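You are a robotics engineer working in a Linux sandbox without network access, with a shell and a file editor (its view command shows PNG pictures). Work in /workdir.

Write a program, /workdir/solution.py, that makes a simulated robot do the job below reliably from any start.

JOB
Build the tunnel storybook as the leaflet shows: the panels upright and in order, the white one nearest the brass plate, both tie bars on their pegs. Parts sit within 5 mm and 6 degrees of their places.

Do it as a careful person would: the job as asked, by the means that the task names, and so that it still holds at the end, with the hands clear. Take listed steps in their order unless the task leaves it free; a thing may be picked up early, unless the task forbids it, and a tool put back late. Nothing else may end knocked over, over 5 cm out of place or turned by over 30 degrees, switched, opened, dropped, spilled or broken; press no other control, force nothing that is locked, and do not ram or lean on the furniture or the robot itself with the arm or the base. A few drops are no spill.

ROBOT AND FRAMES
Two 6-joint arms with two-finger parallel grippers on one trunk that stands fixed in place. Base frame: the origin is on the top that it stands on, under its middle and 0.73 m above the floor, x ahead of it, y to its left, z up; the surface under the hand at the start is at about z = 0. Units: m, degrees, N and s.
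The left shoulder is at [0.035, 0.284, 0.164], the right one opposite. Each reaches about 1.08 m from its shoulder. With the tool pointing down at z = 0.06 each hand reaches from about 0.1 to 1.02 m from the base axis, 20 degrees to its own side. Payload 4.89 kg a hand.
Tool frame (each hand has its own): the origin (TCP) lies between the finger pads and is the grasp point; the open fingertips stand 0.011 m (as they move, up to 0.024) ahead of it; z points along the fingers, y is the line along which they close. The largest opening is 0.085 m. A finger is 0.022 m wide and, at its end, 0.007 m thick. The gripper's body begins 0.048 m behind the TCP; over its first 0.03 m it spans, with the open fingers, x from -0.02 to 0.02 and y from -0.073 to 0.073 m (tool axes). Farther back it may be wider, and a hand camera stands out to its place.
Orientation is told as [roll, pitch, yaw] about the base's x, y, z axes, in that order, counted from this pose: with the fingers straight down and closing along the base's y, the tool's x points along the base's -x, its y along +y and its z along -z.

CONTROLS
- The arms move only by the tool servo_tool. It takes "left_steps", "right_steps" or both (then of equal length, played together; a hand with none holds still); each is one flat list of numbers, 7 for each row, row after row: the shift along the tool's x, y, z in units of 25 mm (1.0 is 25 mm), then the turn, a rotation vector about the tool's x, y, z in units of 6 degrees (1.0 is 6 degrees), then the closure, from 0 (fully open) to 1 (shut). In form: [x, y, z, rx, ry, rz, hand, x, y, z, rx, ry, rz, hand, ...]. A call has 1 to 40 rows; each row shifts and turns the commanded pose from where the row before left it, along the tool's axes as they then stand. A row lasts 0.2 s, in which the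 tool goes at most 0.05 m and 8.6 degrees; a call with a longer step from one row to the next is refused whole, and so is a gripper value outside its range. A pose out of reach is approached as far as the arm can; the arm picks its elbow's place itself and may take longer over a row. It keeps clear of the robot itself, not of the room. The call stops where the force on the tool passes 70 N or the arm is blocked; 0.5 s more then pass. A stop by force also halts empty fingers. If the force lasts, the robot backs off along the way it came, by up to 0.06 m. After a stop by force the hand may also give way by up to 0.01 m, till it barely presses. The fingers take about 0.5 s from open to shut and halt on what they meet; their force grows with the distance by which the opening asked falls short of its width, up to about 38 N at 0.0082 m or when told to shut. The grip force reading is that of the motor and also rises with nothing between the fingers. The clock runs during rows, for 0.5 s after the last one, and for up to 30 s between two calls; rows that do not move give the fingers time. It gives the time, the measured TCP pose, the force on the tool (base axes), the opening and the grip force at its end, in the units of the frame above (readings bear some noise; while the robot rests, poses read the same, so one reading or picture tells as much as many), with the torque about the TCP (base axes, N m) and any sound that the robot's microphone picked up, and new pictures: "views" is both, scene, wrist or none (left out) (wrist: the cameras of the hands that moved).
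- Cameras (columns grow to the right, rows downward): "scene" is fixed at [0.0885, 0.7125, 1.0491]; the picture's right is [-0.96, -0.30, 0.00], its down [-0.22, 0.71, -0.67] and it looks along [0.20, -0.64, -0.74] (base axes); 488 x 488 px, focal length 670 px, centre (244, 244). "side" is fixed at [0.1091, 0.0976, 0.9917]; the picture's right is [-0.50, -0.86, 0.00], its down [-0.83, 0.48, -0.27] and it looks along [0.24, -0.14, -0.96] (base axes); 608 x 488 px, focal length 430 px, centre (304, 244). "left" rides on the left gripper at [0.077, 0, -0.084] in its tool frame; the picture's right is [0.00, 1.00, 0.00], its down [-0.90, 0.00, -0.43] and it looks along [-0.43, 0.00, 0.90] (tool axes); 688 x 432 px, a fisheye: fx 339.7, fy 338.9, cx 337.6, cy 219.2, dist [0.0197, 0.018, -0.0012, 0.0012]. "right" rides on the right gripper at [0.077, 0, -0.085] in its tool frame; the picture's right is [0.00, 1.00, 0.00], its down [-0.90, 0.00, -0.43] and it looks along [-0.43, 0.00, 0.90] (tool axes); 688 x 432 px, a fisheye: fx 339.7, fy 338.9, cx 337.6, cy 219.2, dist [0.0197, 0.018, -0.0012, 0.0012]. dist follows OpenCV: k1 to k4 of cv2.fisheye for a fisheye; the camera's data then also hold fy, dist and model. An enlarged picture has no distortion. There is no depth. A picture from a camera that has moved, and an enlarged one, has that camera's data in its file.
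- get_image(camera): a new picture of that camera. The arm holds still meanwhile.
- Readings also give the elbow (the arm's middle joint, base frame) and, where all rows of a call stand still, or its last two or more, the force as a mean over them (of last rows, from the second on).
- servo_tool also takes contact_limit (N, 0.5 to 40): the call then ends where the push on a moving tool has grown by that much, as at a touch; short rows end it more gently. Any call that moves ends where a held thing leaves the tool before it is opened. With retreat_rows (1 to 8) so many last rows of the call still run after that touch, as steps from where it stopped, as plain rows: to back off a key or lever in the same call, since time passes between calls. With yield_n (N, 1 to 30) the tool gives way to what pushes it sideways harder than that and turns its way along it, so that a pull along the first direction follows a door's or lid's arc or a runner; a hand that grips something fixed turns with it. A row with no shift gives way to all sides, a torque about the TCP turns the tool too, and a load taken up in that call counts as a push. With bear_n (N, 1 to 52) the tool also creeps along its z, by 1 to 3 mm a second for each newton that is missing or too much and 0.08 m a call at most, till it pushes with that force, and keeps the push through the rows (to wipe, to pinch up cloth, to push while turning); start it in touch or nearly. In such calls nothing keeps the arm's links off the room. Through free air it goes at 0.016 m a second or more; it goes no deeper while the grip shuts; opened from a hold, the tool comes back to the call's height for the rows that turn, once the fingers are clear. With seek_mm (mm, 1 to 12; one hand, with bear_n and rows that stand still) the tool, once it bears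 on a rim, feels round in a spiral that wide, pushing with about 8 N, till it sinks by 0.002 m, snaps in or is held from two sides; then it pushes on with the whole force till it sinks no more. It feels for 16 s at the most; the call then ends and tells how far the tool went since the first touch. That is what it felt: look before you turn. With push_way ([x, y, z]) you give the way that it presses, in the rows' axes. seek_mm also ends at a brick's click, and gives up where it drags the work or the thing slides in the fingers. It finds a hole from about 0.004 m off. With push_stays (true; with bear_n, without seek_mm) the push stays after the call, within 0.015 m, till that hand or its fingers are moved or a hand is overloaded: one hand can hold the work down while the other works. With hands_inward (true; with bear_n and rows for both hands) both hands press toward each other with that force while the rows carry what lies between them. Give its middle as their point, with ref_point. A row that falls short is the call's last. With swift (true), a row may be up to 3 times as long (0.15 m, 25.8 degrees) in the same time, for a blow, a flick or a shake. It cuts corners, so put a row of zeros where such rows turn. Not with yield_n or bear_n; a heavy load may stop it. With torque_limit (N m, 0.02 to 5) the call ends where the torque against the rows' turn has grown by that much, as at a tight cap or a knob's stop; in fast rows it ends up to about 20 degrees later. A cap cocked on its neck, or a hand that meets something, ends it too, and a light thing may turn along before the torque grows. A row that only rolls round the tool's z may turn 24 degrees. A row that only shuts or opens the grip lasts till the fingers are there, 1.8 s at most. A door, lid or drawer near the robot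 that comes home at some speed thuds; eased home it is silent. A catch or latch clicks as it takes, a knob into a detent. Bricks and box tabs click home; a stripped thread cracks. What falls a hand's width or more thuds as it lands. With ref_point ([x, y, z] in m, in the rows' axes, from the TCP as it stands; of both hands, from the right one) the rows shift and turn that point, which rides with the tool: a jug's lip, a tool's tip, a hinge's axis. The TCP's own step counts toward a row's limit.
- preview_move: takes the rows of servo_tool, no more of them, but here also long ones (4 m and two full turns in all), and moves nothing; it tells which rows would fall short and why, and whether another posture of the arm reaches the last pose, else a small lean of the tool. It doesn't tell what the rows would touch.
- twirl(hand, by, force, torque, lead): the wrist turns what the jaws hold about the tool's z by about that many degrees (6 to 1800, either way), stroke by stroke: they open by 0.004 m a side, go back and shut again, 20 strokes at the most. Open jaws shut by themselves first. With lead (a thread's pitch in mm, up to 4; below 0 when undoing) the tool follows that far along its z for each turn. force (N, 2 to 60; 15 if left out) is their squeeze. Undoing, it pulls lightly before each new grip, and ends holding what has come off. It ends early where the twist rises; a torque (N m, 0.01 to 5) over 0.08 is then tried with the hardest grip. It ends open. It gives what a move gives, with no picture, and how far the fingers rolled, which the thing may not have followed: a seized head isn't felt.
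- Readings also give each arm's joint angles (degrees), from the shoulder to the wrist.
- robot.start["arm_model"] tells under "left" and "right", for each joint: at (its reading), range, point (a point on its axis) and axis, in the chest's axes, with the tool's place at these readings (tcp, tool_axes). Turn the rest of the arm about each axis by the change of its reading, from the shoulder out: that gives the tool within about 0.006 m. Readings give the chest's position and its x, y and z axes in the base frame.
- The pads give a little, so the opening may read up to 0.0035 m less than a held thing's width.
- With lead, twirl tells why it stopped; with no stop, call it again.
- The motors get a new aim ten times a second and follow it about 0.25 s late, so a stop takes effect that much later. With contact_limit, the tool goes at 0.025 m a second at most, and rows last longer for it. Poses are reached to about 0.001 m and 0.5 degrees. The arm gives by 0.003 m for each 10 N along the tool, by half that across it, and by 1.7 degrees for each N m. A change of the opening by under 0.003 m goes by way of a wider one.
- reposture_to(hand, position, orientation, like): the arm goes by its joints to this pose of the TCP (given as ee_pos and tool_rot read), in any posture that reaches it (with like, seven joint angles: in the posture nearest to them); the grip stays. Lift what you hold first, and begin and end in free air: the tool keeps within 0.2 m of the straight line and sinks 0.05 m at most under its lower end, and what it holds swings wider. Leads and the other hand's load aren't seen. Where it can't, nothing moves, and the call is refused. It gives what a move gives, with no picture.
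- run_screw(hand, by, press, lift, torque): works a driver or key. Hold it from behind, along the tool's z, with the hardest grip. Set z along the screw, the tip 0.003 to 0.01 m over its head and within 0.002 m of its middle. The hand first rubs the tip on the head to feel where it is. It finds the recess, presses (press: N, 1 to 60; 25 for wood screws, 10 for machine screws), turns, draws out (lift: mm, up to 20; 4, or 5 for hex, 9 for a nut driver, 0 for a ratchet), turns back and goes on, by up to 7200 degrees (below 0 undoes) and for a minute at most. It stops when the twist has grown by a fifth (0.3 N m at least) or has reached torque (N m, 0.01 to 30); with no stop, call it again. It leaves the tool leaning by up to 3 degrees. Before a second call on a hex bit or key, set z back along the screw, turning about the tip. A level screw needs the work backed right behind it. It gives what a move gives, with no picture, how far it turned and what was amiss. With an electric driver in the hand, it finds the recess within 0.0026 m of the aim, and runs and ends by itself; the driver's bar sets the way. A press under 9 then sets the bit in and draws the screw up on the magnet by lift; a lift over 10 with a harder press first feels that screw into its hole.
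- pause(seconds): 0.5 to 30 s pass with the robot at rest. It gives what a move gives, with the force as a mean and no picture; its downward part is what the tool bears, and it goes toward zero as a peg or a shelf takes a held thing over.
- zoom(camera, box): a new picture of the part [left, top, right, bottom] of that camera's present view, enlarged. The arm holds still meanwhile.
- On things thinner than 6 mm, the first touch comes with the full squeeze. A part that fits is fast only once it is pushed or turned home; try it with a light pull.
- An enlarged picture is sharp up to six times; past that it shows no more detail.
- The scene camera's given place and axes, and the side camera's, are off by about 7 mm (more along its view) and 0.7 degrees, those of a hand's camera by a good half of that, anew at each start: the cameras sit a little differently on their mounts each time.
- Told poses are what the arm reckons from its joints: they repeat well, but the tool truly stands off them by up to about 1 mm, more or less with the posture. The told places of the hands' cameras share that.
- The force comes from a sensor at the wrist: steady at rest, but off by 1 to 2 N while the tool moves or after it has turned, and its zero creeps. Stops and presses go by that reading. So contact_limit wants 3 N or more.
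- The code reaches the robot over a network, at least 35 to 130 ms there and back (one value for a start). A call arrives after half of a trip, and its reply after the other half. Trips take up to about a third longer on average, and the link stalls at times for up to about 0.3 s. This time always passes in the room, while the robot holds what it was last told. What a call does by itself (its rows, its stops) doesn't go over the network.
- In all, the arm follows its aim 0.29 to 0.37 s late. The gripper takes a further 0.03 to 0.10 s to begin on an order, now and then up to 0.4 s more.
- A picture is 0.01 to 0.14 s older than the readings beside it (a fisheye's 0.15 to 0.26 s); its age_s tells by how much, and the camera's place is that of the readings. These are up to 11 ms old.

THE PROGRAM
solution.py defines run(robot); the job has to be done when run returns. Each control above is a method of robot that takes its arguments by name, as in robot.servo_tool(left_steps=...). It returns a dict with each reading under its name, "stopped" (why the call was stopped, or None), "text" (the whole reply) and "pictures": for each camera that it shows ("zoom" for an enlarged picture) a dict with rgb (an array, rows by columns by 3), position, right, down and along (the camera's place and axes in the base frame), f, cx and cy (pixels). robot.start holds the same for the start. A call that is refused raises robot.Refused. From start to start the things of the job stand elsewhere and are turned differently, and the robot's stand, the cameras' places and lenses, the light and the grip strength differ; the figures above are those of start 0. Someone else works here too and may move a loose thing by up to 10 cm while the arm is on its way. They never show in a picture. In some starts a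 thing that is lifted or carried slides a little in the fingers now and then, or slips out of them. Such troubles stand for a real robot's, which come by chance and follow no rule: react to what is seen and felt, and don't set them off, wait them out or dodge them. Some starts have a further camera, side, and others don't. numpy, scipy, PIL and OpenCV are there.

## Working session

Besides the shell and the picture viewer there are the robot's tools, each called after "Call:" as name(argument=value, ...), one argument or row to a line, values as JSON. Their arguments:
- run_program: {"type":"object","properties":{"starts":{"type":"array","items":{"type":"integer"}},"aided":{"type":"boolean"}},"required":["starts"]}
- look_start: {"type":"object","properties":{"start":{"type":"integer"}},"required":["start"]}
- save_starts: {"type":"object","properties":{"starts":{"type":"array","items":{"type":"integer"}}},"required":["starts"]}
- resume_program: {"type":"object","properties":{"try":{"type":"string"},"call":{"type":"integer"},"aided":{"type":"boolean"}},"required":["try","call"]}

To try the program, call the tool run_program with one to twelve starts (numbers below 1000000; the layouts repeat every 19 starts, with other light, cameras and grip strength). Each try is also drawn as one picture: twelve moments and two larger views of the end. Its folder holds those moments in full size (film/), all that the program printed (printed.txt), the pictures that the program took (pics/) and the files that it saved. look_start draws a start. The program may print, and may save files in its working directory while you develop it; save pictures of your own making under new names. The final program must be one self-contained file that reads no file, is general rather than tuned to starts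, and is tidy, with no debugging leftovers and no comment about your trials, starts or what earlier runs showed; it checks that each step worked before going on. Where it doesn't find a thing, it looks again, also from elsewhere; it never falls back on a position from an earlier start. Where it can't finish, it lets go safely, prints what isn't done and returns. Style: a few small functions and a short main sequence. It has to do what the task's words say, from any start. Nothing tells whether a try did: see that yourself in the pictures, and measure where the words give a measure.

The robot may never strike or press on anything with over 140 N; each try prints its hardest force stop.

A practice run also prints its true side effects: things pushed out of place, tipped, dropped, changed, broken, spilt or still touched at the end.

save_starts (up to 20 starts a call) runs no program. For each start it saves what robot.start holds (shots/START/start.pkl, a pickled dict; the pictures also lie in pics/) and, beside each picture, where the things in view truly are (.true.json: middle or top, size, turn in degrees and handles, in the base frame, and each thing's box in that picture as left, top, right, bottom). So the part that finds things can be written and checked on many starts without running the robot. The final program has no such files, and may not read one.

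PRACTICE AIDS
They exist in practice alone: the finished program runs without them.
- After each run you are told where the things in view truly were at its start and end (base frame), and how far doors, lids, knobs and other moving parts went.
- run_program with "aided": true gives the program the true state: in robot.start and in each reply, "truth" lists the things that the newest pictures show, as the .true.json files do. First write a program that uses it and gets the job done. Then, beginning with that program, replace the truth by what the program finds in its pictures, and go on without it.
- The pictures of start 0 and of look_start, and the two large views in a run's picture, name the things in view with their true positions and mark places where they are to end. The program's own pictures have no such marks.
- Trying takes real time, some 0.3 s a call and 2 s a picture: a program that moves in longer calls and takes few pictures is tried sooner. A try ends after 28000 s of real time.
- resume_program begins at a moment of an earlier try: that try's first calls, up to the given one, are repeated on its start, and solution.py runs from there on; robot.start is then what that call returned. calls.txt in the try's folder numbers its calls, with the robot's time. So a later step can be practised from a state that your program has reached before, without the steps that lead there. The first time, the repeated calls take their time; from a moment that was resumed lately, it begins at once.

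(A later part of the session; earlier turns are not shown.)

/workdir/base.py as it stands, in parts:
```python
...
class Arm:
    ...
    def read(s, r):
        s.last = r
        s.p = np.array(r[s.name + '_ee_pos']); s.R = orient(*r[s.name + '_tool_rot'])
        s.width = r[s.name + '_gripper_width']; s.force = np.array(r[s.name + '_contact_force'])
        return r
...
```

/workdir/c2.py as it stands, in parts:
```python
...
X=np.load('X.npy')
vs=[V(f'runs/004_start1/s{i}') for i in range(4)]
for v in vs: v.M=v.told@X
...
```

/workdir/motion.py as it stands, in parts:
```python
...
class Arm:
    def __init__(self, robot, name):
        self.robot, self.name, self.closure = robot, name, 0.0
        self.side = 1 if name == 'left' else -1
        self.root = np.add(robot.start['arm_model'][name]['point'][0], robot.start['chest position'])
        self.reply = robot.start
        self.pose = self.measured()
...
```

View /workdir/pics/a.png

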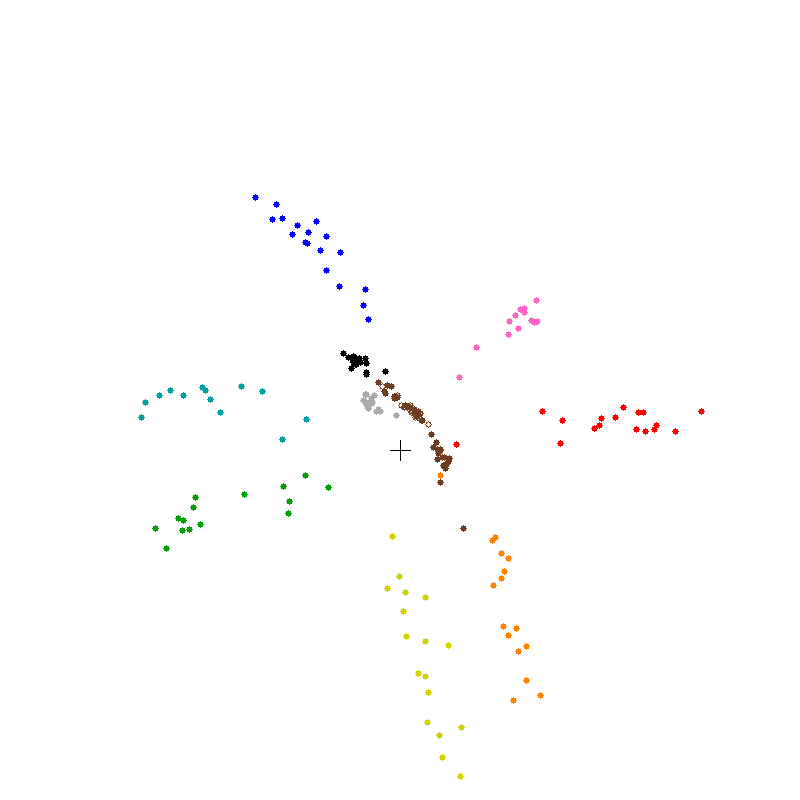

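```bash
cd /workdir; mkdir -p src; cat > src/a_head.py <<'E'
"""Builds the tunnel storybook with the left arm, guided by its hand camera and its force sensor."""
import itertools

import cv2
import numpy as np
from numpy.linalg import inv, norm
from scipy.optimize import least_squares
from scipy.spatial.transform import Rotation

MM = 0.001


class Trouble(Exception):
    """A step did not work."""


# ---------------------------------------------------------------- poses (4 x 4 matrices, degrees)

def shift(x=0.0, y=0.0, z=0.0):
    pose = np.eye(4)
    pose[:3, 3] = x, y, z
    return pose


def turn(x=0.0, y=0.0, z=0.0):
    pose = np.eye(4)
    pose[:3, :3] = cv2.Rodrigues(np.radians([x, y, z]))[0]
    return pose


def turn_of(pose):
    return Rotation.from_matrix(pose[:3, :3]).as_rotvec(degrees=True)


def nudge(six):
    """A small change of pose: a shift in mm and a turn in degrees."""
    return shift(*np.multiply(six[:3], MM)) @ turn(*six[3:])


def apply(pose, points):
    return np.asarray(points) @ pose[:3, :3].T + pose[:3, 3]


def tool_at(x, y, z, pitch=0.0, yaw=0.0):
    return shift(x, y, z) @ turn(z=yaw) @ turn(y=pitch) @ DOWN


DOWN = turn(y=180)


# ---------------------------------------------------------------- the kit
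# A part's frame lies in the middle of its top, with x along it, y to its front and z up.
# A shape is a list of convex pieces, each given by its corners.

def block(xs, ys, zs):
    return np.array(list(itertools.product(xs, ys, zs)), float) * MM


def pleat(x):
    corners = np.vstack([block((x - 6.6, x + 6.6), [2.4], (-94, -6)), block((x - 4, x + 4), [2.4], [0]),
                         block((x - 2.9, x + 2.9), [11.6], (-94, -6)), block((x - 1.6, x + 1.6), [10.6], [0])])
    return np.clip(corners, [-71 * MM, -1, -1], [71 * MM, 1, 1])


def peg(x):
    return np.array([[x + radius * np.cos(a), radius * np.sin(a), z] for a in np.arange(10) * np.pi / 5
                     for radius, z in ((2.5, 0), (2.5, 9), (1, 14))]) * MM


PLINTH = [block((-78, 78), (-78, 78), [0])] + [block((-71.35, 71.35), (y - 2.47, y + 2.47), [0])
                                               for y in (-63.25, 63.25)]
SIDE = ([block((-71, 71), (-2.4, 2.4), (-112, 0)), block((-69.5, 69.5), (-1.4, 1.4), (-114, -112))]
        + [pleat(x) for x in (-67, *range(-51, 52, 17), 67)] + [peg(-65), peg(65)])
PANEL = [np.vstack([block((-55.5, 55.5), (-1.15, 1.15), (-92, 0)), block((-59.3, 59.3), (-1.15, 1.15), (-87, -5))])]
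BAR = [block((-74, 74), (-7, 7), (-10, 0))]

PLINTH_HEIGHT = 32 * MM
RACK_FLOOR = 5 * MM
SLOT_Y = 63.25 * MM
PEG_X = 65 * MM
GROOVE_PITCH = 17 * MM
LEAFLET_ORDER = ['orange', 'red', 'blue', 'pink', 'teal', 'yellow', 'green', 'white']  # back to front

# Each paint's hue as (log red/green, log blue/green), less that of the table.
HUES = {'orange': (0.42, -0.62), 'red': (0.85, 0.1), 'blue': (-0.36, 0.8), 'pink': (0.43, 0.47),
        'teal': (-0.75, 0.19), 'yellow': (0.1, -0.8), 'green': (-0.74, -0.24), 'white': (-0.1, 0.19),
        'black': (-0.16, 0.32)}
E
cat > src/b_vision.py <<'E'


# ---------------------------------------------------------------- pictures

def sample(image, pixels):
    """The image's values at an array of pixel positions."""
    at = pixels.reshape(len(pixels), -1, 2).astype(np.float32)
    values = cv2.remap(image, at, None, cv2.INTER_LINEAR, borderMode=cv2.BORDER_REPLICATE)
    return values.reshape(pixels.shape[:-1] + image.shape[2:])


def ramp(value, zero, one):
    return np.clip((value - zero) / (one - zero), 0, 1)


class Picture:
    """A picture of the hand camera; `fix` corrects the camera's told pose."""

    def __init__(self, data, tool, opening, fix, table_hue):
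        self.data, self.tool, self.opening = data, tool, opening
        self.told = shift(*data['position'])
        self.told[:3, :3] = Rotation.from_matrix(np.c_[data['right'], data['down'], data['along']]).as_matrix()
        self.camera = self.told @ fix
        logs = np.log(cv2.GaussianBlur(data['rgb'].astype(np.float32), (0, 0), 0.7) + 8)
        self.hue = logs[..., ::2] - logs[..., 1:2] - np.float32(table_hue)
        self.light = logs.mean(axis=2) - np.float32(np.percentile(logs.mean(axis=2), 60))
        self.tone = np.dstack([self.hue, 0.6 * self.light])

    def project(self, points, camera=None):
        data = self.data
        local = apply(inv(self.camera if camera is None else camera), points)
        scale = 1 / np.maximum(local[..., 2:], MM)
        if data.get('model') == 'fisheye':
            radius = np.maximum(norm(local[..., :2], axis=-1, keepdims=True), 1e-9)
            angle = np.arctan2(radius, local[..., 2:])
            scale = angle * np.polyval([*data['dist'][::-1], 1], angle ** 2) / radius
        return local[..., :2] * scale * [data['f'], data.get('fy', data['f'])] + [data['cx'] - 0.5, data['cy'] - 0.5]

    def shows(self, points):
        """Which points lie in the picture and not behind the fingers."""
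        pixels = self.project(points)
        shown = np.all((pixels > 3) & (pixels < np.array(self.light.shape[::-1]) - 4), axis=-1)
        eye = apply(inv(self.tool), self.camera[:3, 3])
        rays = apply(inv(self.tool), points) - eye
        for x in (12 * MM, -12 * MM):
            share = (x - eye[0]) / np.minimum(rays[..., :1], -1e-9)
            passing = eye + rays * share
            gap = self.opening / 2 + np.where(passing[..., 2] < -16 * MM, 0.5 * MM, -2 * MM)
            shown &= (share[..., 0] > 1) | (passing[..., 2] > 28 * MM) | (abs(passing[..., 1]) < gap)
        return shown

    def likeness(self, colour):
        """For each pixel, from 0 to 1, how much it looks like that colour."""
        strength = norm(self.hue, axis=2)
        if colour == 'table':
            return ramp(strength, 0.2, 0.1)
        if colour == 'brown':
            redness = self.hue @ np.float32([0.85, 0.53])
            return ramp(redness, 0.02, 0.07) * ramp(redness, 0.3, 0.2) * ramp(strength, 0.45, 0.3)
        paint = np.float32(HUES[colour])
        along = self.hue @ paint / (paint @ paint)
        aside = self.hue @ np.float32([-paint[1], paint[0]]) / norm(paint)
        alike = ramp(along, 0.1, 0.6) * np.exp(-(aside / (0.05 + 0.15 * strength)) ** 2)
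        if colour == 'white':
            alike *= ramp(self.light, -0.35, -0.05) * ramp(along, 2.2, 1.6)
        if colour == 'black':
            alike *= ramp(self.light, 0.1, -0.25) * ramp(along, 1.7, 1.3)
        return alike


# ---------------------------------------------------------------- finding things in a plan of the table

CELL = 2 * MM
PLAN = np.stack(np.meshgrid(np.arange(-0.04, 0.76, CELL), np.arange(-0.72, 0.44, CELL), [0.0], indexing='ij'),
                axis=-1)[:, :, 0]


def plan_view(pictures, colour, height):
    """Where the pictures agree that something of this colour lies at this height."""
    points = PLAN + [0, 0, height]
    total, count = 0, 0
    for picture in pictures:
        shown = picture.shows(points)
        total = total + shown * np.log(sample(picture.likeness(colour), picture.project(points)) + 0.1)
        count = count + shown
    return np.float32((np.exp(total / np.maximum(count, 1)) - 0.1) * np.minimum(count / min(2, len(pictures)), 1))


def patch_mean(plan, length, width, yaw, aside=0.0):
    """The plan's mean over a turned rectangle (sizes in mm) around, or beside, each cell."""
    reach = int(np.hypot(length / 2, width / 2 + abs(aside)) * MM / CELL) + 2
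    x, y = np.mgrid[-reach:reach + 1, -reach:reach + 1] * CELL / MM
    cos, sin = np.cos(np.radians(yaw)), np.sin(np.radians(yaw))
    kernel = (ramp(abs(x * cos + y * sin), length / 2 + 1, length / 2 - 1)
              * ramp(abs(y * cos - x * sin - aside), width / 2 + 1, width / 2 - 1))
    return cv2.filter2D(plan, -1, np.float32(kernel / kernel.sum()), borderType=cv2.BORDER_CONSTANT)


def find_patches(plan, length, width, height, count):
    """The poses of the rectangles that stand out most in the plan, best first."""
    yaws = np.arange(0, 180, 3)
    scores = []
    for yaw in yaws:
        inner, outer = patch_mean(plan, length, width, yaw), patch_mean(plan, length + 24, width + 24, yaw)
        share = length * width / ((length + 24) * (width + 24))
        scores.append((inner - outer) / (1 - share))
    best_yaw, score = yaws[np.argmax(scores, axis=0)], np.max(scores, axis=0)
    poses = []
    while len(poses) < count and score.max() > 0.1:
        cell = np.unravel_index(score.argmax(), score.shape)
        poses.append(shift(*PLAN[cell][:2], height) @ turn(z=best_yaw[cell]))
        local = apply(inv(poses[-1]), PLAN)[..., :2] / MM
        DBG('patch', PLAN[cell][:2], best_yaw[cell], score[cell])
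        score[np.all(abs(local) < [length * 0.8, width / 2 + 14], axis=-1)] = 0
    return poses


# ---------------------------------------------------------------- fitting a shape's outline to a picture

def silhouette(picture, things):
    """A mask of what the solid pieces of these (shape, pose) pairs cover."""
    mask = np.zeros(picture.light.shape, np.uint8)
    for shape, pose in things:
        for piece in shape:
            if len(piece) > 4:
                hull = cv2.convexHull(np.float32(picture.project(apply(pose, piece))))
                cv2.fillConvexPoly(mask, np.int32(np.clip(hull, -1e5, 1e5) * 16), 1, shift=4)
    return mask


def outline(picture, shape, pose, hiding=()):
    """Points on the shape's visible outline, in its own frame, and their outward directions in the picture."""
    points, normals = [], []
    for piece in shape:
        pixels = picture.project(apply(pose, piece))
        hull = cv2.convexHull(np.float32(pixels), returnPoints=False)[:, 0]
        for a, b in zip(hull, np.roll(hull, -1)):
            edge = pixels[b] - pixels[a]
            if norm(edge) > 4:
                count = int(min(norm(edge) / 9 + 3, 60))
                points += list(np.linspace(piece[a], piece[b], count + 2)[1:-1])
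                normals += [[edge[1] / norm(edge), -edge[0] / norm(edge)]] * count
    points, normals = np.array(points), np.array(normals)
    covered = silhouette(picture, [(shape, pose)]) | cv2.dilate(silhouette(picture, hiding), np.ones((11, 11)))
    outside = picture.project(apply(pose, points)) + 2.5 * normals
    keep = picture.shows(apply(pose, points)) & (sample(covered, outside) == 0)
    if keep.sum() < 15:
        raise Trouble('the camera has no view of it')
    return points[keep], normals[keep]


def nearest_edges(picture, pixels, normals, reach):
    """The clearest edge within `reach` pixels across each outline point, and a weight for its contrast."""
    steps = np.arange(-reach - 1, reach + 1.1, 0.25)
    lines = pixels[:, None] + normals[:, None] * steps[:, None]
    tangents = normals[:, None, ::-1] * [1, -1]
    profile = np.mean([sample(picture.tone, lines + tangents * k) for k in (-1.5, 0, 1.5)], axis=0)
    contrast = norm(profile[:, 8:] - profile[:, :-8], axis=2)
    best = (contrast * (1 - 0.3 * (steps[4:-4] / reach) ** 2)).argmax(axis=1)
    weights = ramp(contrast[np.arange(len(best)), best], 0.02, 0.08)
    return pixels + normals * steps[4:-4][best, None], weights


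def rough_fit(picture, shape, pose, colour, trials, hiding=()):
    """Of all combinations of trial nudges, the pose with the colour inside its outline and contrast across it."""
    points, normals = outline(picture, shape, pose, hiding)
    poses = np.array([pose @ nudge(six) for six in itertools.product(*trials)])
    pixels = picture.project(points @ poses[:, :3, :3].transpose(0, 2, 1) + poses[:, None, :3, 3])
    layers = np.dstack([picture.tone, picture.likeness(colour)]).astype(np.float32)
    change = sample(layers, pixels - 3 * normals) - sample(layers, pixels + 3 * normals)
    scores = (ramp(norm(change[..., :3], axis=2), 0.03, 0.25) + change[..., 3]).mean(axis=1) / 2
    return poses[scores.argmax()], scores.max()


def fine_fit(picture, shape, pose, leeway, hiding=()):
    """The pose that lays the outline on the picture's edges, and the share of the outline that has an edge."""
    six = np.zeros(6)
    for reach in (7, 4, 2.5):
        points, normals = outline(picture, shape, pose @ nudge(six * leeway), hiding)

        def place(values):
            return picture.project(apply(pose @ nudge(values * leeway), points))

        def misses(values):
            return ((place(values) - edges) * normals).sum(axis=1)

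        edges, weights = nearest_edges(picture, place(six), normals, reach)
        six = least_squares(lambda values: np.r_[weights * np.tanh(misses(values) * 3 / reach), values], six).x
    return pose @ nudge(six * leeway), np.mean(weights * (abs(misses(six)) < 1.2))
E
cat > t1.py <<'E'
import pickle,glob,time,sys
LOG=[]
def DBG(*a): LOG.append(a)
exec(open('src/a_head.py').read()+open('src/b_vision.py').read())
np.set_printoptions(precision=2,suppress=True,linewidth=170)
def load(f,op=0.085,fix=np.eye(4)):
    z=pickle.load(open(f+'.pkl','rb')); T=np.eye(4); T[:3]=np.c_[z['R'],z['p']]; return Picture(z,T,op,fix,(0.13,-0.25))
if __name__=='__main__':
  for d in sorted(glob.glob('runs/009*')):
    th=list(pickle.load(open(d+'/things.pkl','rb')).values()); ps=[load(f'{d}/{n}') for n in 'ABC']; o=[]; t0=time.time()
    for key,col,l,w,h,n in [('plinth','brown',156,156,.032,1),('tie','brown',148,14,.008,2),('pleat','black',142,10,.115,2)]+[(c+' painted',c,115,4,.092,1) for c in LEAFLET_ORDER]:
        LOG.clear(); P=find_patches(plan_view(ps,col,h),l,w,h,n+1); C=np.array([t['centre'][:2] for t in th if key in t['name']])
        o.append(key[:5]+':'+','.join('%d(%.2f)'%(norm(C-p[:2,3],axis=1).min()*1e3,g[3]) for p,g in zip(P,LOG)))
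    print(d[-7:],' '.join(o),'%.0fs'%(time.time()-t0))
E
python3 t1.py
```

```text
_start0 plint:4(0.88),92(0.16) tie:3(0.78),3(0.76),65(0.49) pleat:4(0.59),3(0.55),365(0.18) orang:7(0.62),241(0.17) red p:12(0.54),685(0.12) blue :7(0.64),144(0.24) pink :1(0.72),93(0.15) teal :5(0.52),91(0.16) yello:5(0.61),96(0.15) green:8(0.61),85(0.16) white:3(0.43),364(0.25) 15s
start13 plint:3(0.88),92(0.17) tie:7(0.68),3(0.58),75(0.47) pleat:6(0.48),36(0.34),355(0.26) orang:8(0.36),235(0.13) red p:19(0.18),680(0.17) blue :6(0.57),503(0.21) pink :5(0.62),90(0.15) teal :4(0.56),92(0.11) yello:4(0.23),217(0.16) green:5(0.53),94(0.11) white:785(0.47),765(0.31) 16s
start15 plint:1(0.88),90(0.17) tie:2(0.73),305(0.61),68(0.49) pleat:2(0.67),7(0.65),474(0.22) orang:4(0.10) red p:3(0.55) blue :7(0.49),491(0.33) pink :5(0.32) teal :18(0.30) yello:1(0.56),94(0.13) green:6(0.41),98(0.12) white:1(0.60),443(0.32) 14s
start16 plint:0(0.87),481(0.33) tie:1(0.78),2(0.67),225(0.51) pleat:5(0.61),5(0.52),337(0.27) orang:4(0.12) red p:5(0.41),97(0.12) blue :8(0.41),141(0.28) pink :5(0.69),97(0.19) teal :8(0.36),102(0.11) yello:4(0.34),98(0.10) green:5(0.15) white:6(0.73),215(0.46) 14s
_start2 plint:2(0.85),566(0.24) tie:2(0.78),2(0.52),58(0.50) pleat:16(0.60),2(0.60),238(0.19) orang:2(0.45),18(0.20) red p:8(0.50),23(0.27) blue :1(0.50),137(0.35) pink :6(0.55),96(0.16) teal :4(0.58),88(0.10) yello:8(0.46),26(0.33) green:1(0.41),26(0.25) white:226(0.45),3(0.39) 15s
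_start9 plint:6(0.84),90(0.16) tie:5(0.81),11(0.58),76(0.47) pleat:6(0.74),10(0.66),247(0.22) orang:8(0.48),191(0.13) red p:4(0.56),93(0.15) blue :9(0.50),500(0.41) pink :6(0.69),95(0.15) teal :9(0.72),95(0.16) yello:8(0.60),9(0.33) green:9(0.61),75(0.24) white:437(0.38),740(0.36) 15s
```

```bash
cd /workdir; cat > t2.py <<'E'
from t1 import *
X=np.load('X.npy'); ims=[]
def draw(p,shape,poses,hid=(),txt=''):
    im=np.ascontiguousarray(p.data['rgb'][...,::-1]); im=(255*(im/255.)**.7).astype(np.uint8)
    for pose,c in zip(poses,[(0,0,255),(0,255,0)]):
        P,_=outline(p,shape,pose,hid)
        for u in p.project(apply(pose,P)): cv2.circle(im,np.int32(u*8),10,c,-1,cv2.LINE_AA,3)
    cv2.putText(im,txt,(5,25),0,.8,(0,255,255),2); return cv2.resize(im,(500,500),interpolation=cv2.INTER_AREA)
def sp(r,s): return np.arange(-r,r+1e-6,s)
def test(f,op,shape,pose,col,trials,lee):
    p=load(f,op,X); t0=time.time()
    if callable(pose): pose=pose(p)
    a,s=rough_fit(p,shape,pose,col,trials); b,q=fine_fit(p,shape,a,np.array(lee)); d=inv(pose)@b; e=inv(pose)@a
    print(f,'%.2f %.2f'%(s,q),e[:3,3]*1e3,turn_of(e),d[:3,3]*1e3,turn_of(d),'%.1fs'%(time.time()-t0)); ims.append(draw(p,shape,[pose,b]))
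st=[sp(12,2),sp(10,1),[0],[0],[0],sp(6,1)]; lee=[5,5,.5,2,.3,3]
hd=[sp(8,1),sp(1,.5),sp(8,1),[0],sp(6,1),[0]]; lh=[5,.5,5,.1,3,.3]
if __name__=='__main__':
    r4,r6='runs/004_start1/','runs/006_start1/'
    test(r4+'cR2',.085,PLINTH,shift(.395,-.06,.031),'brown',[sp(12,1.5),sp(12,1.5),[0],[0],[0],sp(4,1)],[5,5,5,2,2,2])
    test(r4+'s3',.085,SIDE,shift(.457,-.31,.118)@turn(z=92),'black',st,lee)
    test(r4+'s3',.085,SIDE,shift(.457,-.31,.118)@turn(z=-88),'black',st,lee); ims.pop()
    test(r4+'s1',.085,SIDE,shift(.457,-.31,.118)@turn(z=92),'black',st,lee); ims.pop()
    test(r4+'s1',.085,SIDE,shift(.457,-.31,.118)@turn(z=-88),'black',st,lee); ims.pop()
    test(r4+'s3',.085,PANEL,shift(.41,-.305,.096)@turn(z=92),'pink',st,lee)
    test(r6+'sidez1',.014,SIDE,lambda p:p.tool@DOWN@turn(z=180)@shift(0,-.0046,0),'black',hd,lh)
    test(r6+'sidez-1',.014,SIDE,lambda p:p.tool@DOWN@shift(0,-.0046,0),'black',hd,lh); ims.pop()
    test(r6+'redz',.0022,PANEL,lambda p:p.tool@DOWN@shift(0,0,.001),'red',hd,lh)
    for c,z in [('orange',-.004),('blue',-.004),('pink',-.01)]:
        for sfx in('z','zz'): test(r6+c+sfx,.0022,PANEL,lambda p:p.tool@DOWN@shift(0,0,z),c,hd,lh); ims.pop()
    test(r6+'barz',.014,BAR,lambda p:p.tool@DOWN@shift(0,0,-.0165),'brown',hd,lh)
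    cv2.imwrite('pics/a.png',np.vstack([np.hstack(ims[:3]),np.hstack(ims[3:6])]))
E
python3 t2.py
```

```text
runs/004_start1/cR2 0.55 0.84 [-4.5 -3.   0. ] [0. 0. 0.] [-4.21 -3.24 -0.16] [-0.08 -0.28  0.21] 0.3s
runs/004_start1/s3 0.72 0.59 [ 2. -3.  0.] [0. 0. 2.] [ 2.48 -3.25 -0.11] [-1.19 -0.09  1.63] 0.2s
runs/004_start1/s3 0.48 0.51 [-6. -6.  0.] [0. 0. 2.] [-8.75 -5.88  0.11] [-0.62  0.    2.17] 0.2s
runs/004_start1/s1 0.36 0.49 [ 2. -2.  0.] [0. 0. 3.] [ 2.95 -2.15 -0.28] [-0.94  0.57  2.23] 0.2s
runs/004_start1/s1 0.25 0.45 [-2. -5.  0.] [0. 0. 3.] [-2.31 -6.74  0.67] [ 3.1  -0.05  2.43] 0.3s
runs/004_start1/s3 0.71 0.92 [-6.  3.  0.] [0. 0. 2.] [-6.79  2.66 -0.06] [1.26 0.16 2.5 ] 0.1s
runs/006_start1/sidez1 0.63 0.76 [-0.  0. -1.] [ 0.  0. -0.] [-0.37 -0.16 -0.02] [ 0.03 -0.55  0.44] 0.6s
runs/006_start1/sidez-1 0.81 0.78 [-0.  -0.5  1. ] [-0. -0. -0.] [ 0.94 -0.35  0.27] [0.01 0.11 0.26] 0.7s
runs/006_start1/redz 0.82 0.77 [ 2.  -0.5  0. ] [ 0.  2. -0.] [ 2.14 -0.55  5.78] [-0.1   2.59  0.03] 0.4s
runs/006_start1/orangez 0.83 0.72 [ 0.  0. -5.] [-0. -4. -0.] [ 0.19  0.04 -3.21] [-0.09 -1.7   0.19] 0.4s
runs/006_start1/orangezz 0.86 0.91 [ 1.  0. -7.] [-0. -2. -0.] [-0.54  0.04 -1.14] [-0.09 -1.    0.25] 0.4s
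runs/006_start1/bluez 0.86 0.82 [-2.  -0.5  0. ] [-0. -1. -0.] [-0.18 -0.4  -0.29] [-0.08  0.1   0.17] 0.4s
runs/006_start1/bluezz 0.84 0.99 [ 1.  -0.5  1. ] [-0.  1. -0.] [-0.   -0.22 -1.01] [-0.09  0.28  0.24] 0.4s
runs/006_start1/pinkz 0.85 0.85 [-4.  -0.5  8. ] [-0. -2. -0.] [-1.1  -0.57  9.06] [-0.03 -0.25  0.15] 0.4s
runs/006_start1/pinkzz 0.89 1.00 [ 1.  -0.5  4. ] [-0.  1. -0.] [ 0.07 -0.26  1.03] [-0.07 -0.01  0.27] 0.4s
runs/006_start1/barz 0.89 0.95 [2. 0. 0.] [-0.  0.  0.] [1.79 0.16 0.29] [0.   0.09 0.28] 0.4s
```

View /workdir/pics/a.png

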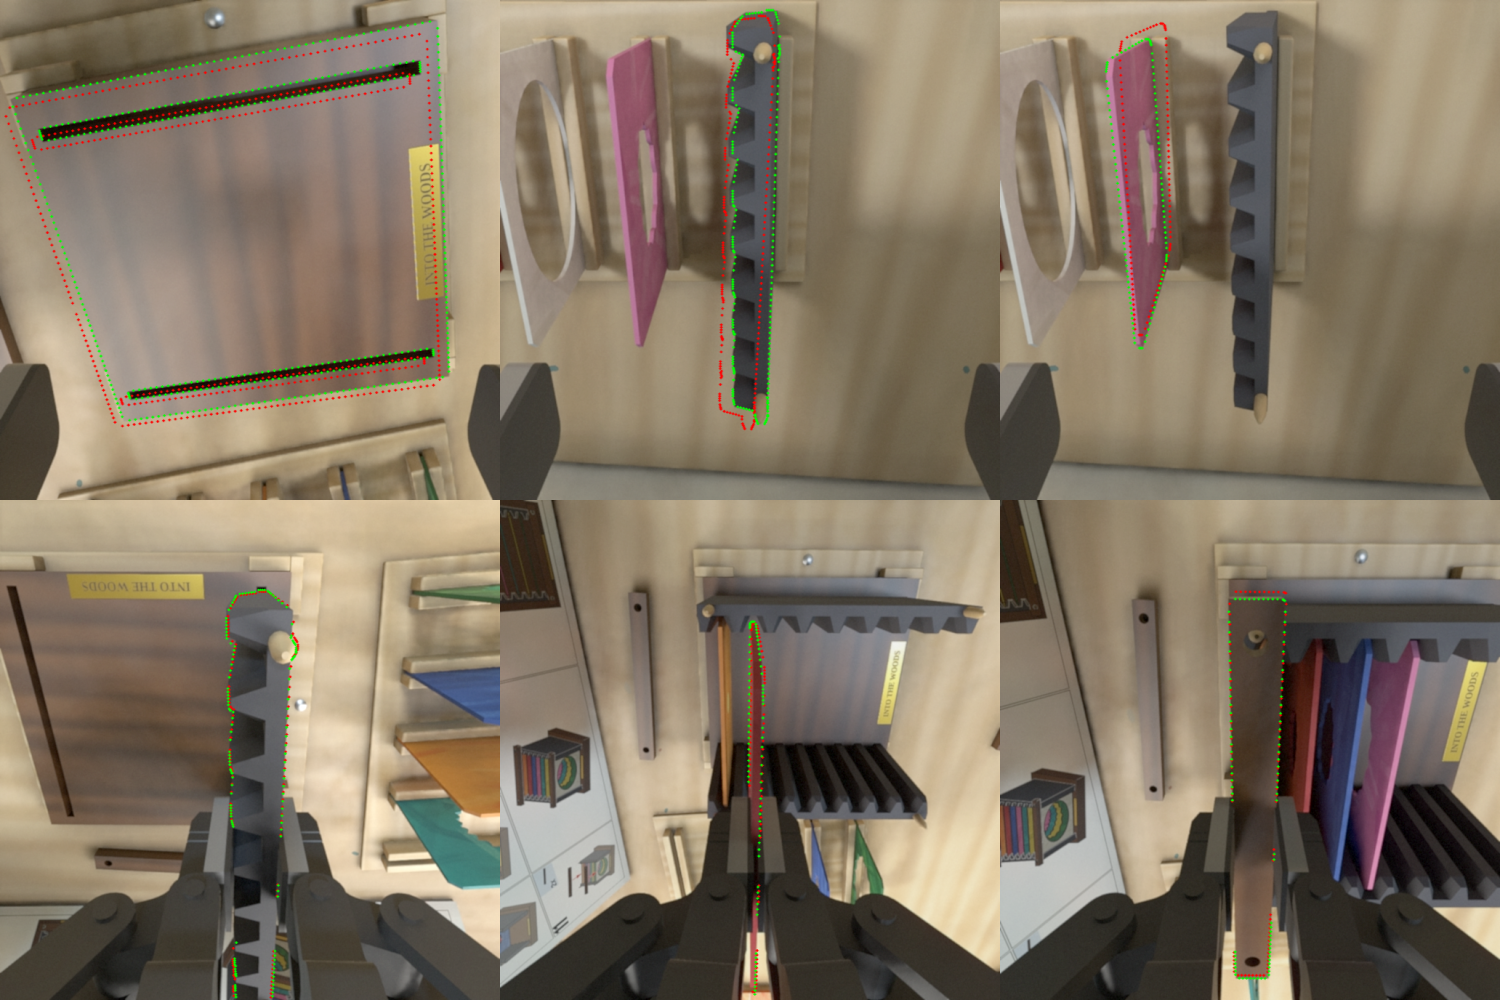

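```bash
cd /workdir; ls; cat src/a_head.py; cat src/b_vision.py
```

```text
X.npy
base.py
c1.py
c2.py
c3.py
c4.py
lst.py
mos.py
motion.py
pics
runs
shots
solution.py
src
start0
t1.py
t2.py
vis.py
"""Builds the tunnel storybook with the left arm, guided by its hand camera and its force sensor."""
import itertools

import cv2
import numpy as np
from numpy.linalg import inv, norm
from scipy.optimize import least_squares
from scipy.spatial.transform import Rotation

MM = 0.001


class Trouble(Exception):
    """A step did not work."""


# ---------------------------------------------------------------- poses (4 x 4 matrices, degrees)

def shift(x=0.0, y=0.0, z=0.0):
    pose = np.eye(4)
    pose[:3, 3] = x, y, z
    return pose


def turn(x=0.0, y=0.0, z=0.0):
    pose = np.eye(4)
    pose[:3, :3] = cv2.Rodrigues(np.radians([x, y, z]))[0]
    return pose


def turn_of(pose):
    return Rotation.from_matrix(pose[:3, :3]).as_rotvec(degrees=True)


def nudge(six):
    """A small change of pose: a shift in mm and a turn in degrees."""
    return shift(*np.multiply(six[:3], MM)) @ turn(*six[3:])


def apply(pose, points):
    return np.asarray(points) @ pose[:3, :3].T + pose[:3, 3]


def tool_at(x, y, z, pitch=0.0, yaw=0.0):
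    return shift(x, y, z) @ turn(z=yaw) @ turn(y=pitch) @ DOWN


DOWN = turn(y=180)


# ---------------------------------------------------------------- the kit
# A part's frame lies in the middle of its top, with x along it, y to its front and z up.
# A shape is a list of convex pieces, each given by its corners.

def block(xs, ys, zs):
    return np.array(list(itertools.product(xs, ys, zs)), float) * MM


def pleat(x):
    corners = np.vstack([block((x - 6.6, x + 6.6), [2.4], (-94, -6)), block((x - 4, x + 4), [2.4], [0]),
                         block((x - 2.9, x + 2.9), [11.6], (-94, -6)), block((x - 1.6, x + 1.6), [10.6], [0])])
    return np.clip(corners, [-71 * MM, -1, -1], [71 * MM, 1, 1])


def peg(x):
    return np.array([[x + radius * np.cos(a), radius * np.sin(a), z] for a in np.arange(10) * np.pi / 5
                     for radius, z in ((2.5, 0), (2.5, 9), (1, 14))]) * MM


PLINTH = [block((-78, 78), (-78, 78), [0])] + [block((-71.35, 71.35), (y - 2.47, y + 2.47), [0])
                                               for y in (-63.25, 63.25)]
SIDE = ([block((-71, 71), (-2.4, 2.4), (-112, 0)), block((-69.5, 69.5), (-1.4, 1.4), (-114, -112))]
        + [pleat(x) for x in (-67, *range(-51, 52, 17), 67)] + [peg(-65), peg(65)])
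PANEL = [np.vstack([block((-55.5, 55.5), (-1.15, 1.15), (-92, 0)), block((-59.3, 59.3), (-1.15, 1.15), (-87, -5))])]
BAR = [block((-74, 74), (-7, 7), (-10, 0))]

PLINTH_HEIGHT = 32 * MM
RACK_FLOOR = 5 * MM
SLOT_Y = 63.25 * MM
PEG_X = 65 * MM
GROOVE_PITCH = 17 * MM
LEAFLET_ORDER = ['orange', 'red', 'blue', 'pink', 'teal', 'yellow', 'green', 'white']  # back to front

# Each paint's hue as (log red/green, log blue/green), less that of the table.
HUES = {'orange': (0.42, -0.62), 'red': (0.85, 0.1), 'blue': (-0.36, 0.8), 'pink': (0.43, 0.47),
        'teal': (-0.75, 0.19), 'yellow': (0.1, -0.8), 'green': (-0.74, -0.24), 'white': (-0.1, 0.19),
        'black': (-0.16, 0.32)}


# ---------------------------------------------------------------- pictures

def sample(image, pixels):
    """The image's values at an array of pixel positions."""
    at = pixels.reshape(len(pixels), -1, 2).astype(np.float32)
    values = cv2.remap(image, at, None, cv2.INTER_LINEAR, borderMode=cv2.BORDER_REPLICATE)
    return values.reshape(pixels.shape[:-1] + image.shape[2:])


def ramp(value, zero, one):
    return np.clip((value - zero) / (one - zero), 0, 1)


class Picture:
    """A picture of the hand camera; `fix` corrects the camera's told pose."""

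    def __init__(self, data, tool, opening, fix, table_hue):
        self.data, self.tool, self.opening = data, tool, opening
        self.told = shift(*data['position'])
        self.told[:3, :3] = Rotation.from_matrix(np.c_[data['right'], data['down'], data['along']]).as_matrix()
        self.camera = self.told @ fix
        logs = np.log(cv2.GaussianBlur(data['rgb'].astype(np.float32), (0, 0), 0.7) + 8)
        self.hue = logs[..., ::2] - logs[..., 1:2] - np.float32(table_hue)
        self.light = logs.mean(axis=2) - np.float32(np.percentile(logs.mean(axis=2), 60))
        self.tone = np.dstack([self.hue, 0.6 * self.light])

    def project(self, points, camera=None):
        data = self.data
        local = apply(inv(self.camera if camera is None else camera), points)
        scale = 1 / np.maximum(local[..., 2:], MM)
        if data.get('model') == 'fisheye':
            radius = np.maximum(norm(local[..., :2], axis=-1, keepdims=True), 1e-9)
            angle = np.arctan2(radius, local[..., 2:])
            scale = angle * np.polyval([*data['dist'][::-1], 1], angle ** 2) / radius
        return local[..., :2] * scale * [data['f'], data.get('fy', data['f'])] + [data['cx'] - 0.5, data['cy'] - 0.5]

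    def shows(self, points):
        """Which points lie in the picture and not behind the fingers."""
        pixels = self.project(points)
        shown = np.all((pixels > 3) & (pixels < np.array(self.light.shape[::-1]) - 4), axis=-1)
        eye = apply(inv(self.tool), self.camera[:3, 3])
        rays = apply(inv(self.tool), points) - eye
        for x in (12 * MM, -12 * MM):
            share = (x - eye[0]) / np.minimum(rays[..., :1], -1e-9)
            passing = eye + rays * share
            gap = self.opening / 2 + np.where(passing[..., 2] < -16 * MM, 0.5 * MM, -2 * MM)
            shown &= (share[..., 0] > 1) | (passing[..., 2] > 28 * MM) | (abs(passing[..., 1]) < gap)
        return shown

    def likeness(self, colour):
        """For each pixel, from 0 to 1, how much it looks like that colour."""
        strength = norm(self.hue, axis=2)
        if colour == 'table':
            return ramp(strength, 0.2, 0.1)
        if colour == 'brown':
            redness = self.hue @ np.float32([0.85, 0.53])
            return ramp(redness, 0.02, 0.07) * ramp(redness, 0.3, 0.2) * ramp(strength, 0.45, 0.3)
        paint = np.float32(HUES[colour])
        along = self.hue @ paint / (paint @ paint)
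        aside = self.hue @ np.float32([-paint[1], paint[0]]) / norm(paint)
        alike = ramp(along, 0.1, 0.6) * np.exp(-(aside / (0.05 + 0.15 * strength)) ** 2)
        if colour == 'white':
            alike *= ramp(self.light, -0.35, -0.05) * ramp(along, 2.2, 1.6)
        if colour == 'black':
            alike *= ramp(self.light, 0.1, -0.25) * ramp(along, 1.7, 1.3)
        return alike


# ---------------------------------------------------------------- finding things in a plan of the table

CELL = 2 * MM
PLAN = np.stack(np.meshgrid(np.arange(-0.04, 0.76, CELL), np.arange(-0.72, 0.44, CELL), [0.0], indexing='ij'),
                axis=-1)[:, :, 0]


def plan_view(pictures, colour, height):
    """Where the pictures agree that something of this colour lies at this height."""
    points = PLAN + [0, 0, height]
    total, count = 0, 0
    for picture in pictures:
        shown = picture.shows(points)
        total = total + shown * np.log(sample(picture.likeness(colour), picture.project(points)) + 0.1)
        count = count + shown
    return np.float32((np.exp(total / np.maximum(count, 1)) - 0.1) * np.minimum(count / min(2, len(pictures)), 1))


def patch_mean(plan, length, width, yaw, aside=0.0):
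    """The plan's mean over a turned rectangle (sizes in mm) around, or beside, each cell."""
    reach = int(np.hypot(length / 2, width / 2 + abs(aside)) * MM / CELL) + 2
    x, y = np.mgrid[-reach:reach + 1, -reach:reach + 1] * CELL / MM
    cos, sin = np.cos(np.radians(yaw)), np.sin(np.radians(yaw))
    kernel = (ramp(abs(x * cos + y * sin), length / 2 + 1, length / 2 - 1)
              * ramp(abs(y * cos - x * sin - aside), width / 2 + 1, width / 2 - 1))
    return cv2.filter2D(plan, -1, np.float32(kernel / kernel.sum()), borderType=cv2.BORDER_CONSTANT)


def find_patches(plan, length, width, height, count):
    """The poses of the rectangles that stand out most in the plan, best first."""
    yaws = np.arange(0, 180, 3)
    scores = []
    for yaw in yaws:
        inner, outer = patch_mean(plan, length, width, yaw), patch_mean(plan, length + 24, width + 24, yaw)
        share = length * width / ((length + 24) * (width + 24))
        scores.append((inner - outer) / (1 - share))
    best_yaw, score = yaws[np.argmax(scores, axis=0)], np.max(scores, axis=0)
    poses = []
    while len(poses) < count and score.max() > 0.1:
        cell = np.unravel_index(score.argmax(), score.shape)
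        poses.append(shift(*PLAN[cell][:2], height) @ turn(z=best_yaw[cell]))
        local = apply(inv(poses[-1]), PLAN)[..., :2] / MM
        DBG('patch', PLAN[cell][:2], best_yaw[cell], score[cell])
        score[np.all(abs(local) < [length * 0.8, width / 2 + 14], axis=-1)] = 0
    return poses


# ---------------------------------------------------------------- fitting a shape's outline to a picture

def silhouette(picture, things):
    """A mask of what the solid pieces of these (shape, pose) pairs cover."""
    mask = np.zeros(picture.light.shape, np.uint8)
    for shape, pose in things:
        for piece in shape:
            if len(piece) > 4:
                hull = cv2.convexHull(np.float32(picture.project(apply(pose, piece))))
                cv2.fillConvexPoly(mask, np.int32(np.clip(hull, -1e5, 1e5) * 16), 1, shift=4)
    return mask


def outline(picture, shape, pose, hiding=()):
    """Points on the shape's visible outline, in its own frame, and their outward directions in the picture."""
    points, normals = [], []
    for piece in shape:
        pixels = picture.project(apply(pose, piece))
        hull = cv2.convexHull(np.float32(pixels), returnPoints=False)[:, 0]
        for a, b in zip(hull, np.roll(hull, -1)):
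            edge = pixels[b] - pixels[a]
            if norm(edge) > 4:
                count = int(min(norm(edge) / 9 + 3, 60))
                points += list(np.linspace(piece[a], piece[b], count + 2)[1:-1])
                normals += [[edge[1] / norm(edge), -edge[0] / norm(edge)]] * count
    points, normals = np.array(points), np.array(normals)
    covered = silhouette(picture, [(shape, pose)]) | cv2.dilate(silhouette(picture, hiding), np.ones((11, 11)))
    outside = picture.project(apply(pose, points)) + 2.5 * normals
    keep = picture.shows(apply(pose, points)) & (sample(covered, outside) == 0)
    if keep.sum() < 15:
        raise Trouble('the camera has no view of it')
    return points[keep], normals[keep]


def nearest_edges(picture, pixels, normals, reach):
    """The clearest edge within `reach` pixels across each outline point, and a weight for its contrast."""
    steps = np.arange(-reach - 1, reach + 1.1, 0.25)
    lines = pixels[:, None] + normals[:, None] * steps[:, None]
    tangents = normals[:, None, ::-1] * [1, -1]
    profile = np.mean([sample(picture.tone, lines + tangents * k) for k in (-1.5, 0, 1.5)], axis=0)
    contrast = norm(profile[:, 8:] - profile[:, :-8], axis=2)
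    best = (contrast * (1 - 0.3 * (steps[4:-4] / reach) ** 2)).argmax(axis=1)
    weights = ramp(contrast[np.arange(len(best)), best], 0.02, 0.08)
    return pixels + normals * steps[4:-4][best, None], weights


def rough_fit(picture, shape, pose, colour, trials, hiding=()):
    """Of all combinations of trial nudges, the pose with the colour inside its outline and contrast across it."""
    points, normals = outline(picture, shape, pose, hiding)
    poses = np.array([pose @ nudge(six) for six in itertools.product(*trials)])
    pixels = picture.project(points @ poses[:, :3, :3].transpose(0, 2, 1) + poses[:, None, :3, 3])
    layers = np.dstack([picture.tone, picture.likeness(colour)]).astype(np.float32)
    change = sample(layers, pixels - 3 * normals) - sample(layers, pixels + 3 * normals)
    scores = (ramp(norm(change[..., :3], axis=2), 0.03, 0.25) + change[..., 3]).mean(axis=1) / 2
    return poses[scores.argmax()], scores.max()


def fine_fit(picture, shape, pose, leeway, hiding=()):
    """The pose that lays the outline on the picture's edges, and the share of the outline that has an edge."""
    six = np.zeros(6)
    for reach in (7, 4, 2.5):
        points, normals = outline(picture, shape, pose @ nudge(six * leeway), hiding)

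        def place(values):
            return picture.project(apply(pose @ nudge(values * leeway), points))

        def misses(values):
            return ((place(values) - edges) * normals).sum(axis=1)

        edges, weights = nearest_edges(picture, place(six), normals, reach)
        six = least_squares(lambda values: np.r_[weights * np.tanh(misses(values) * 3 / reach), values], six).x
    return pose @ nudge(six * leeway), np.mean(weights * (abs(misses(six)) < 1.2))
```

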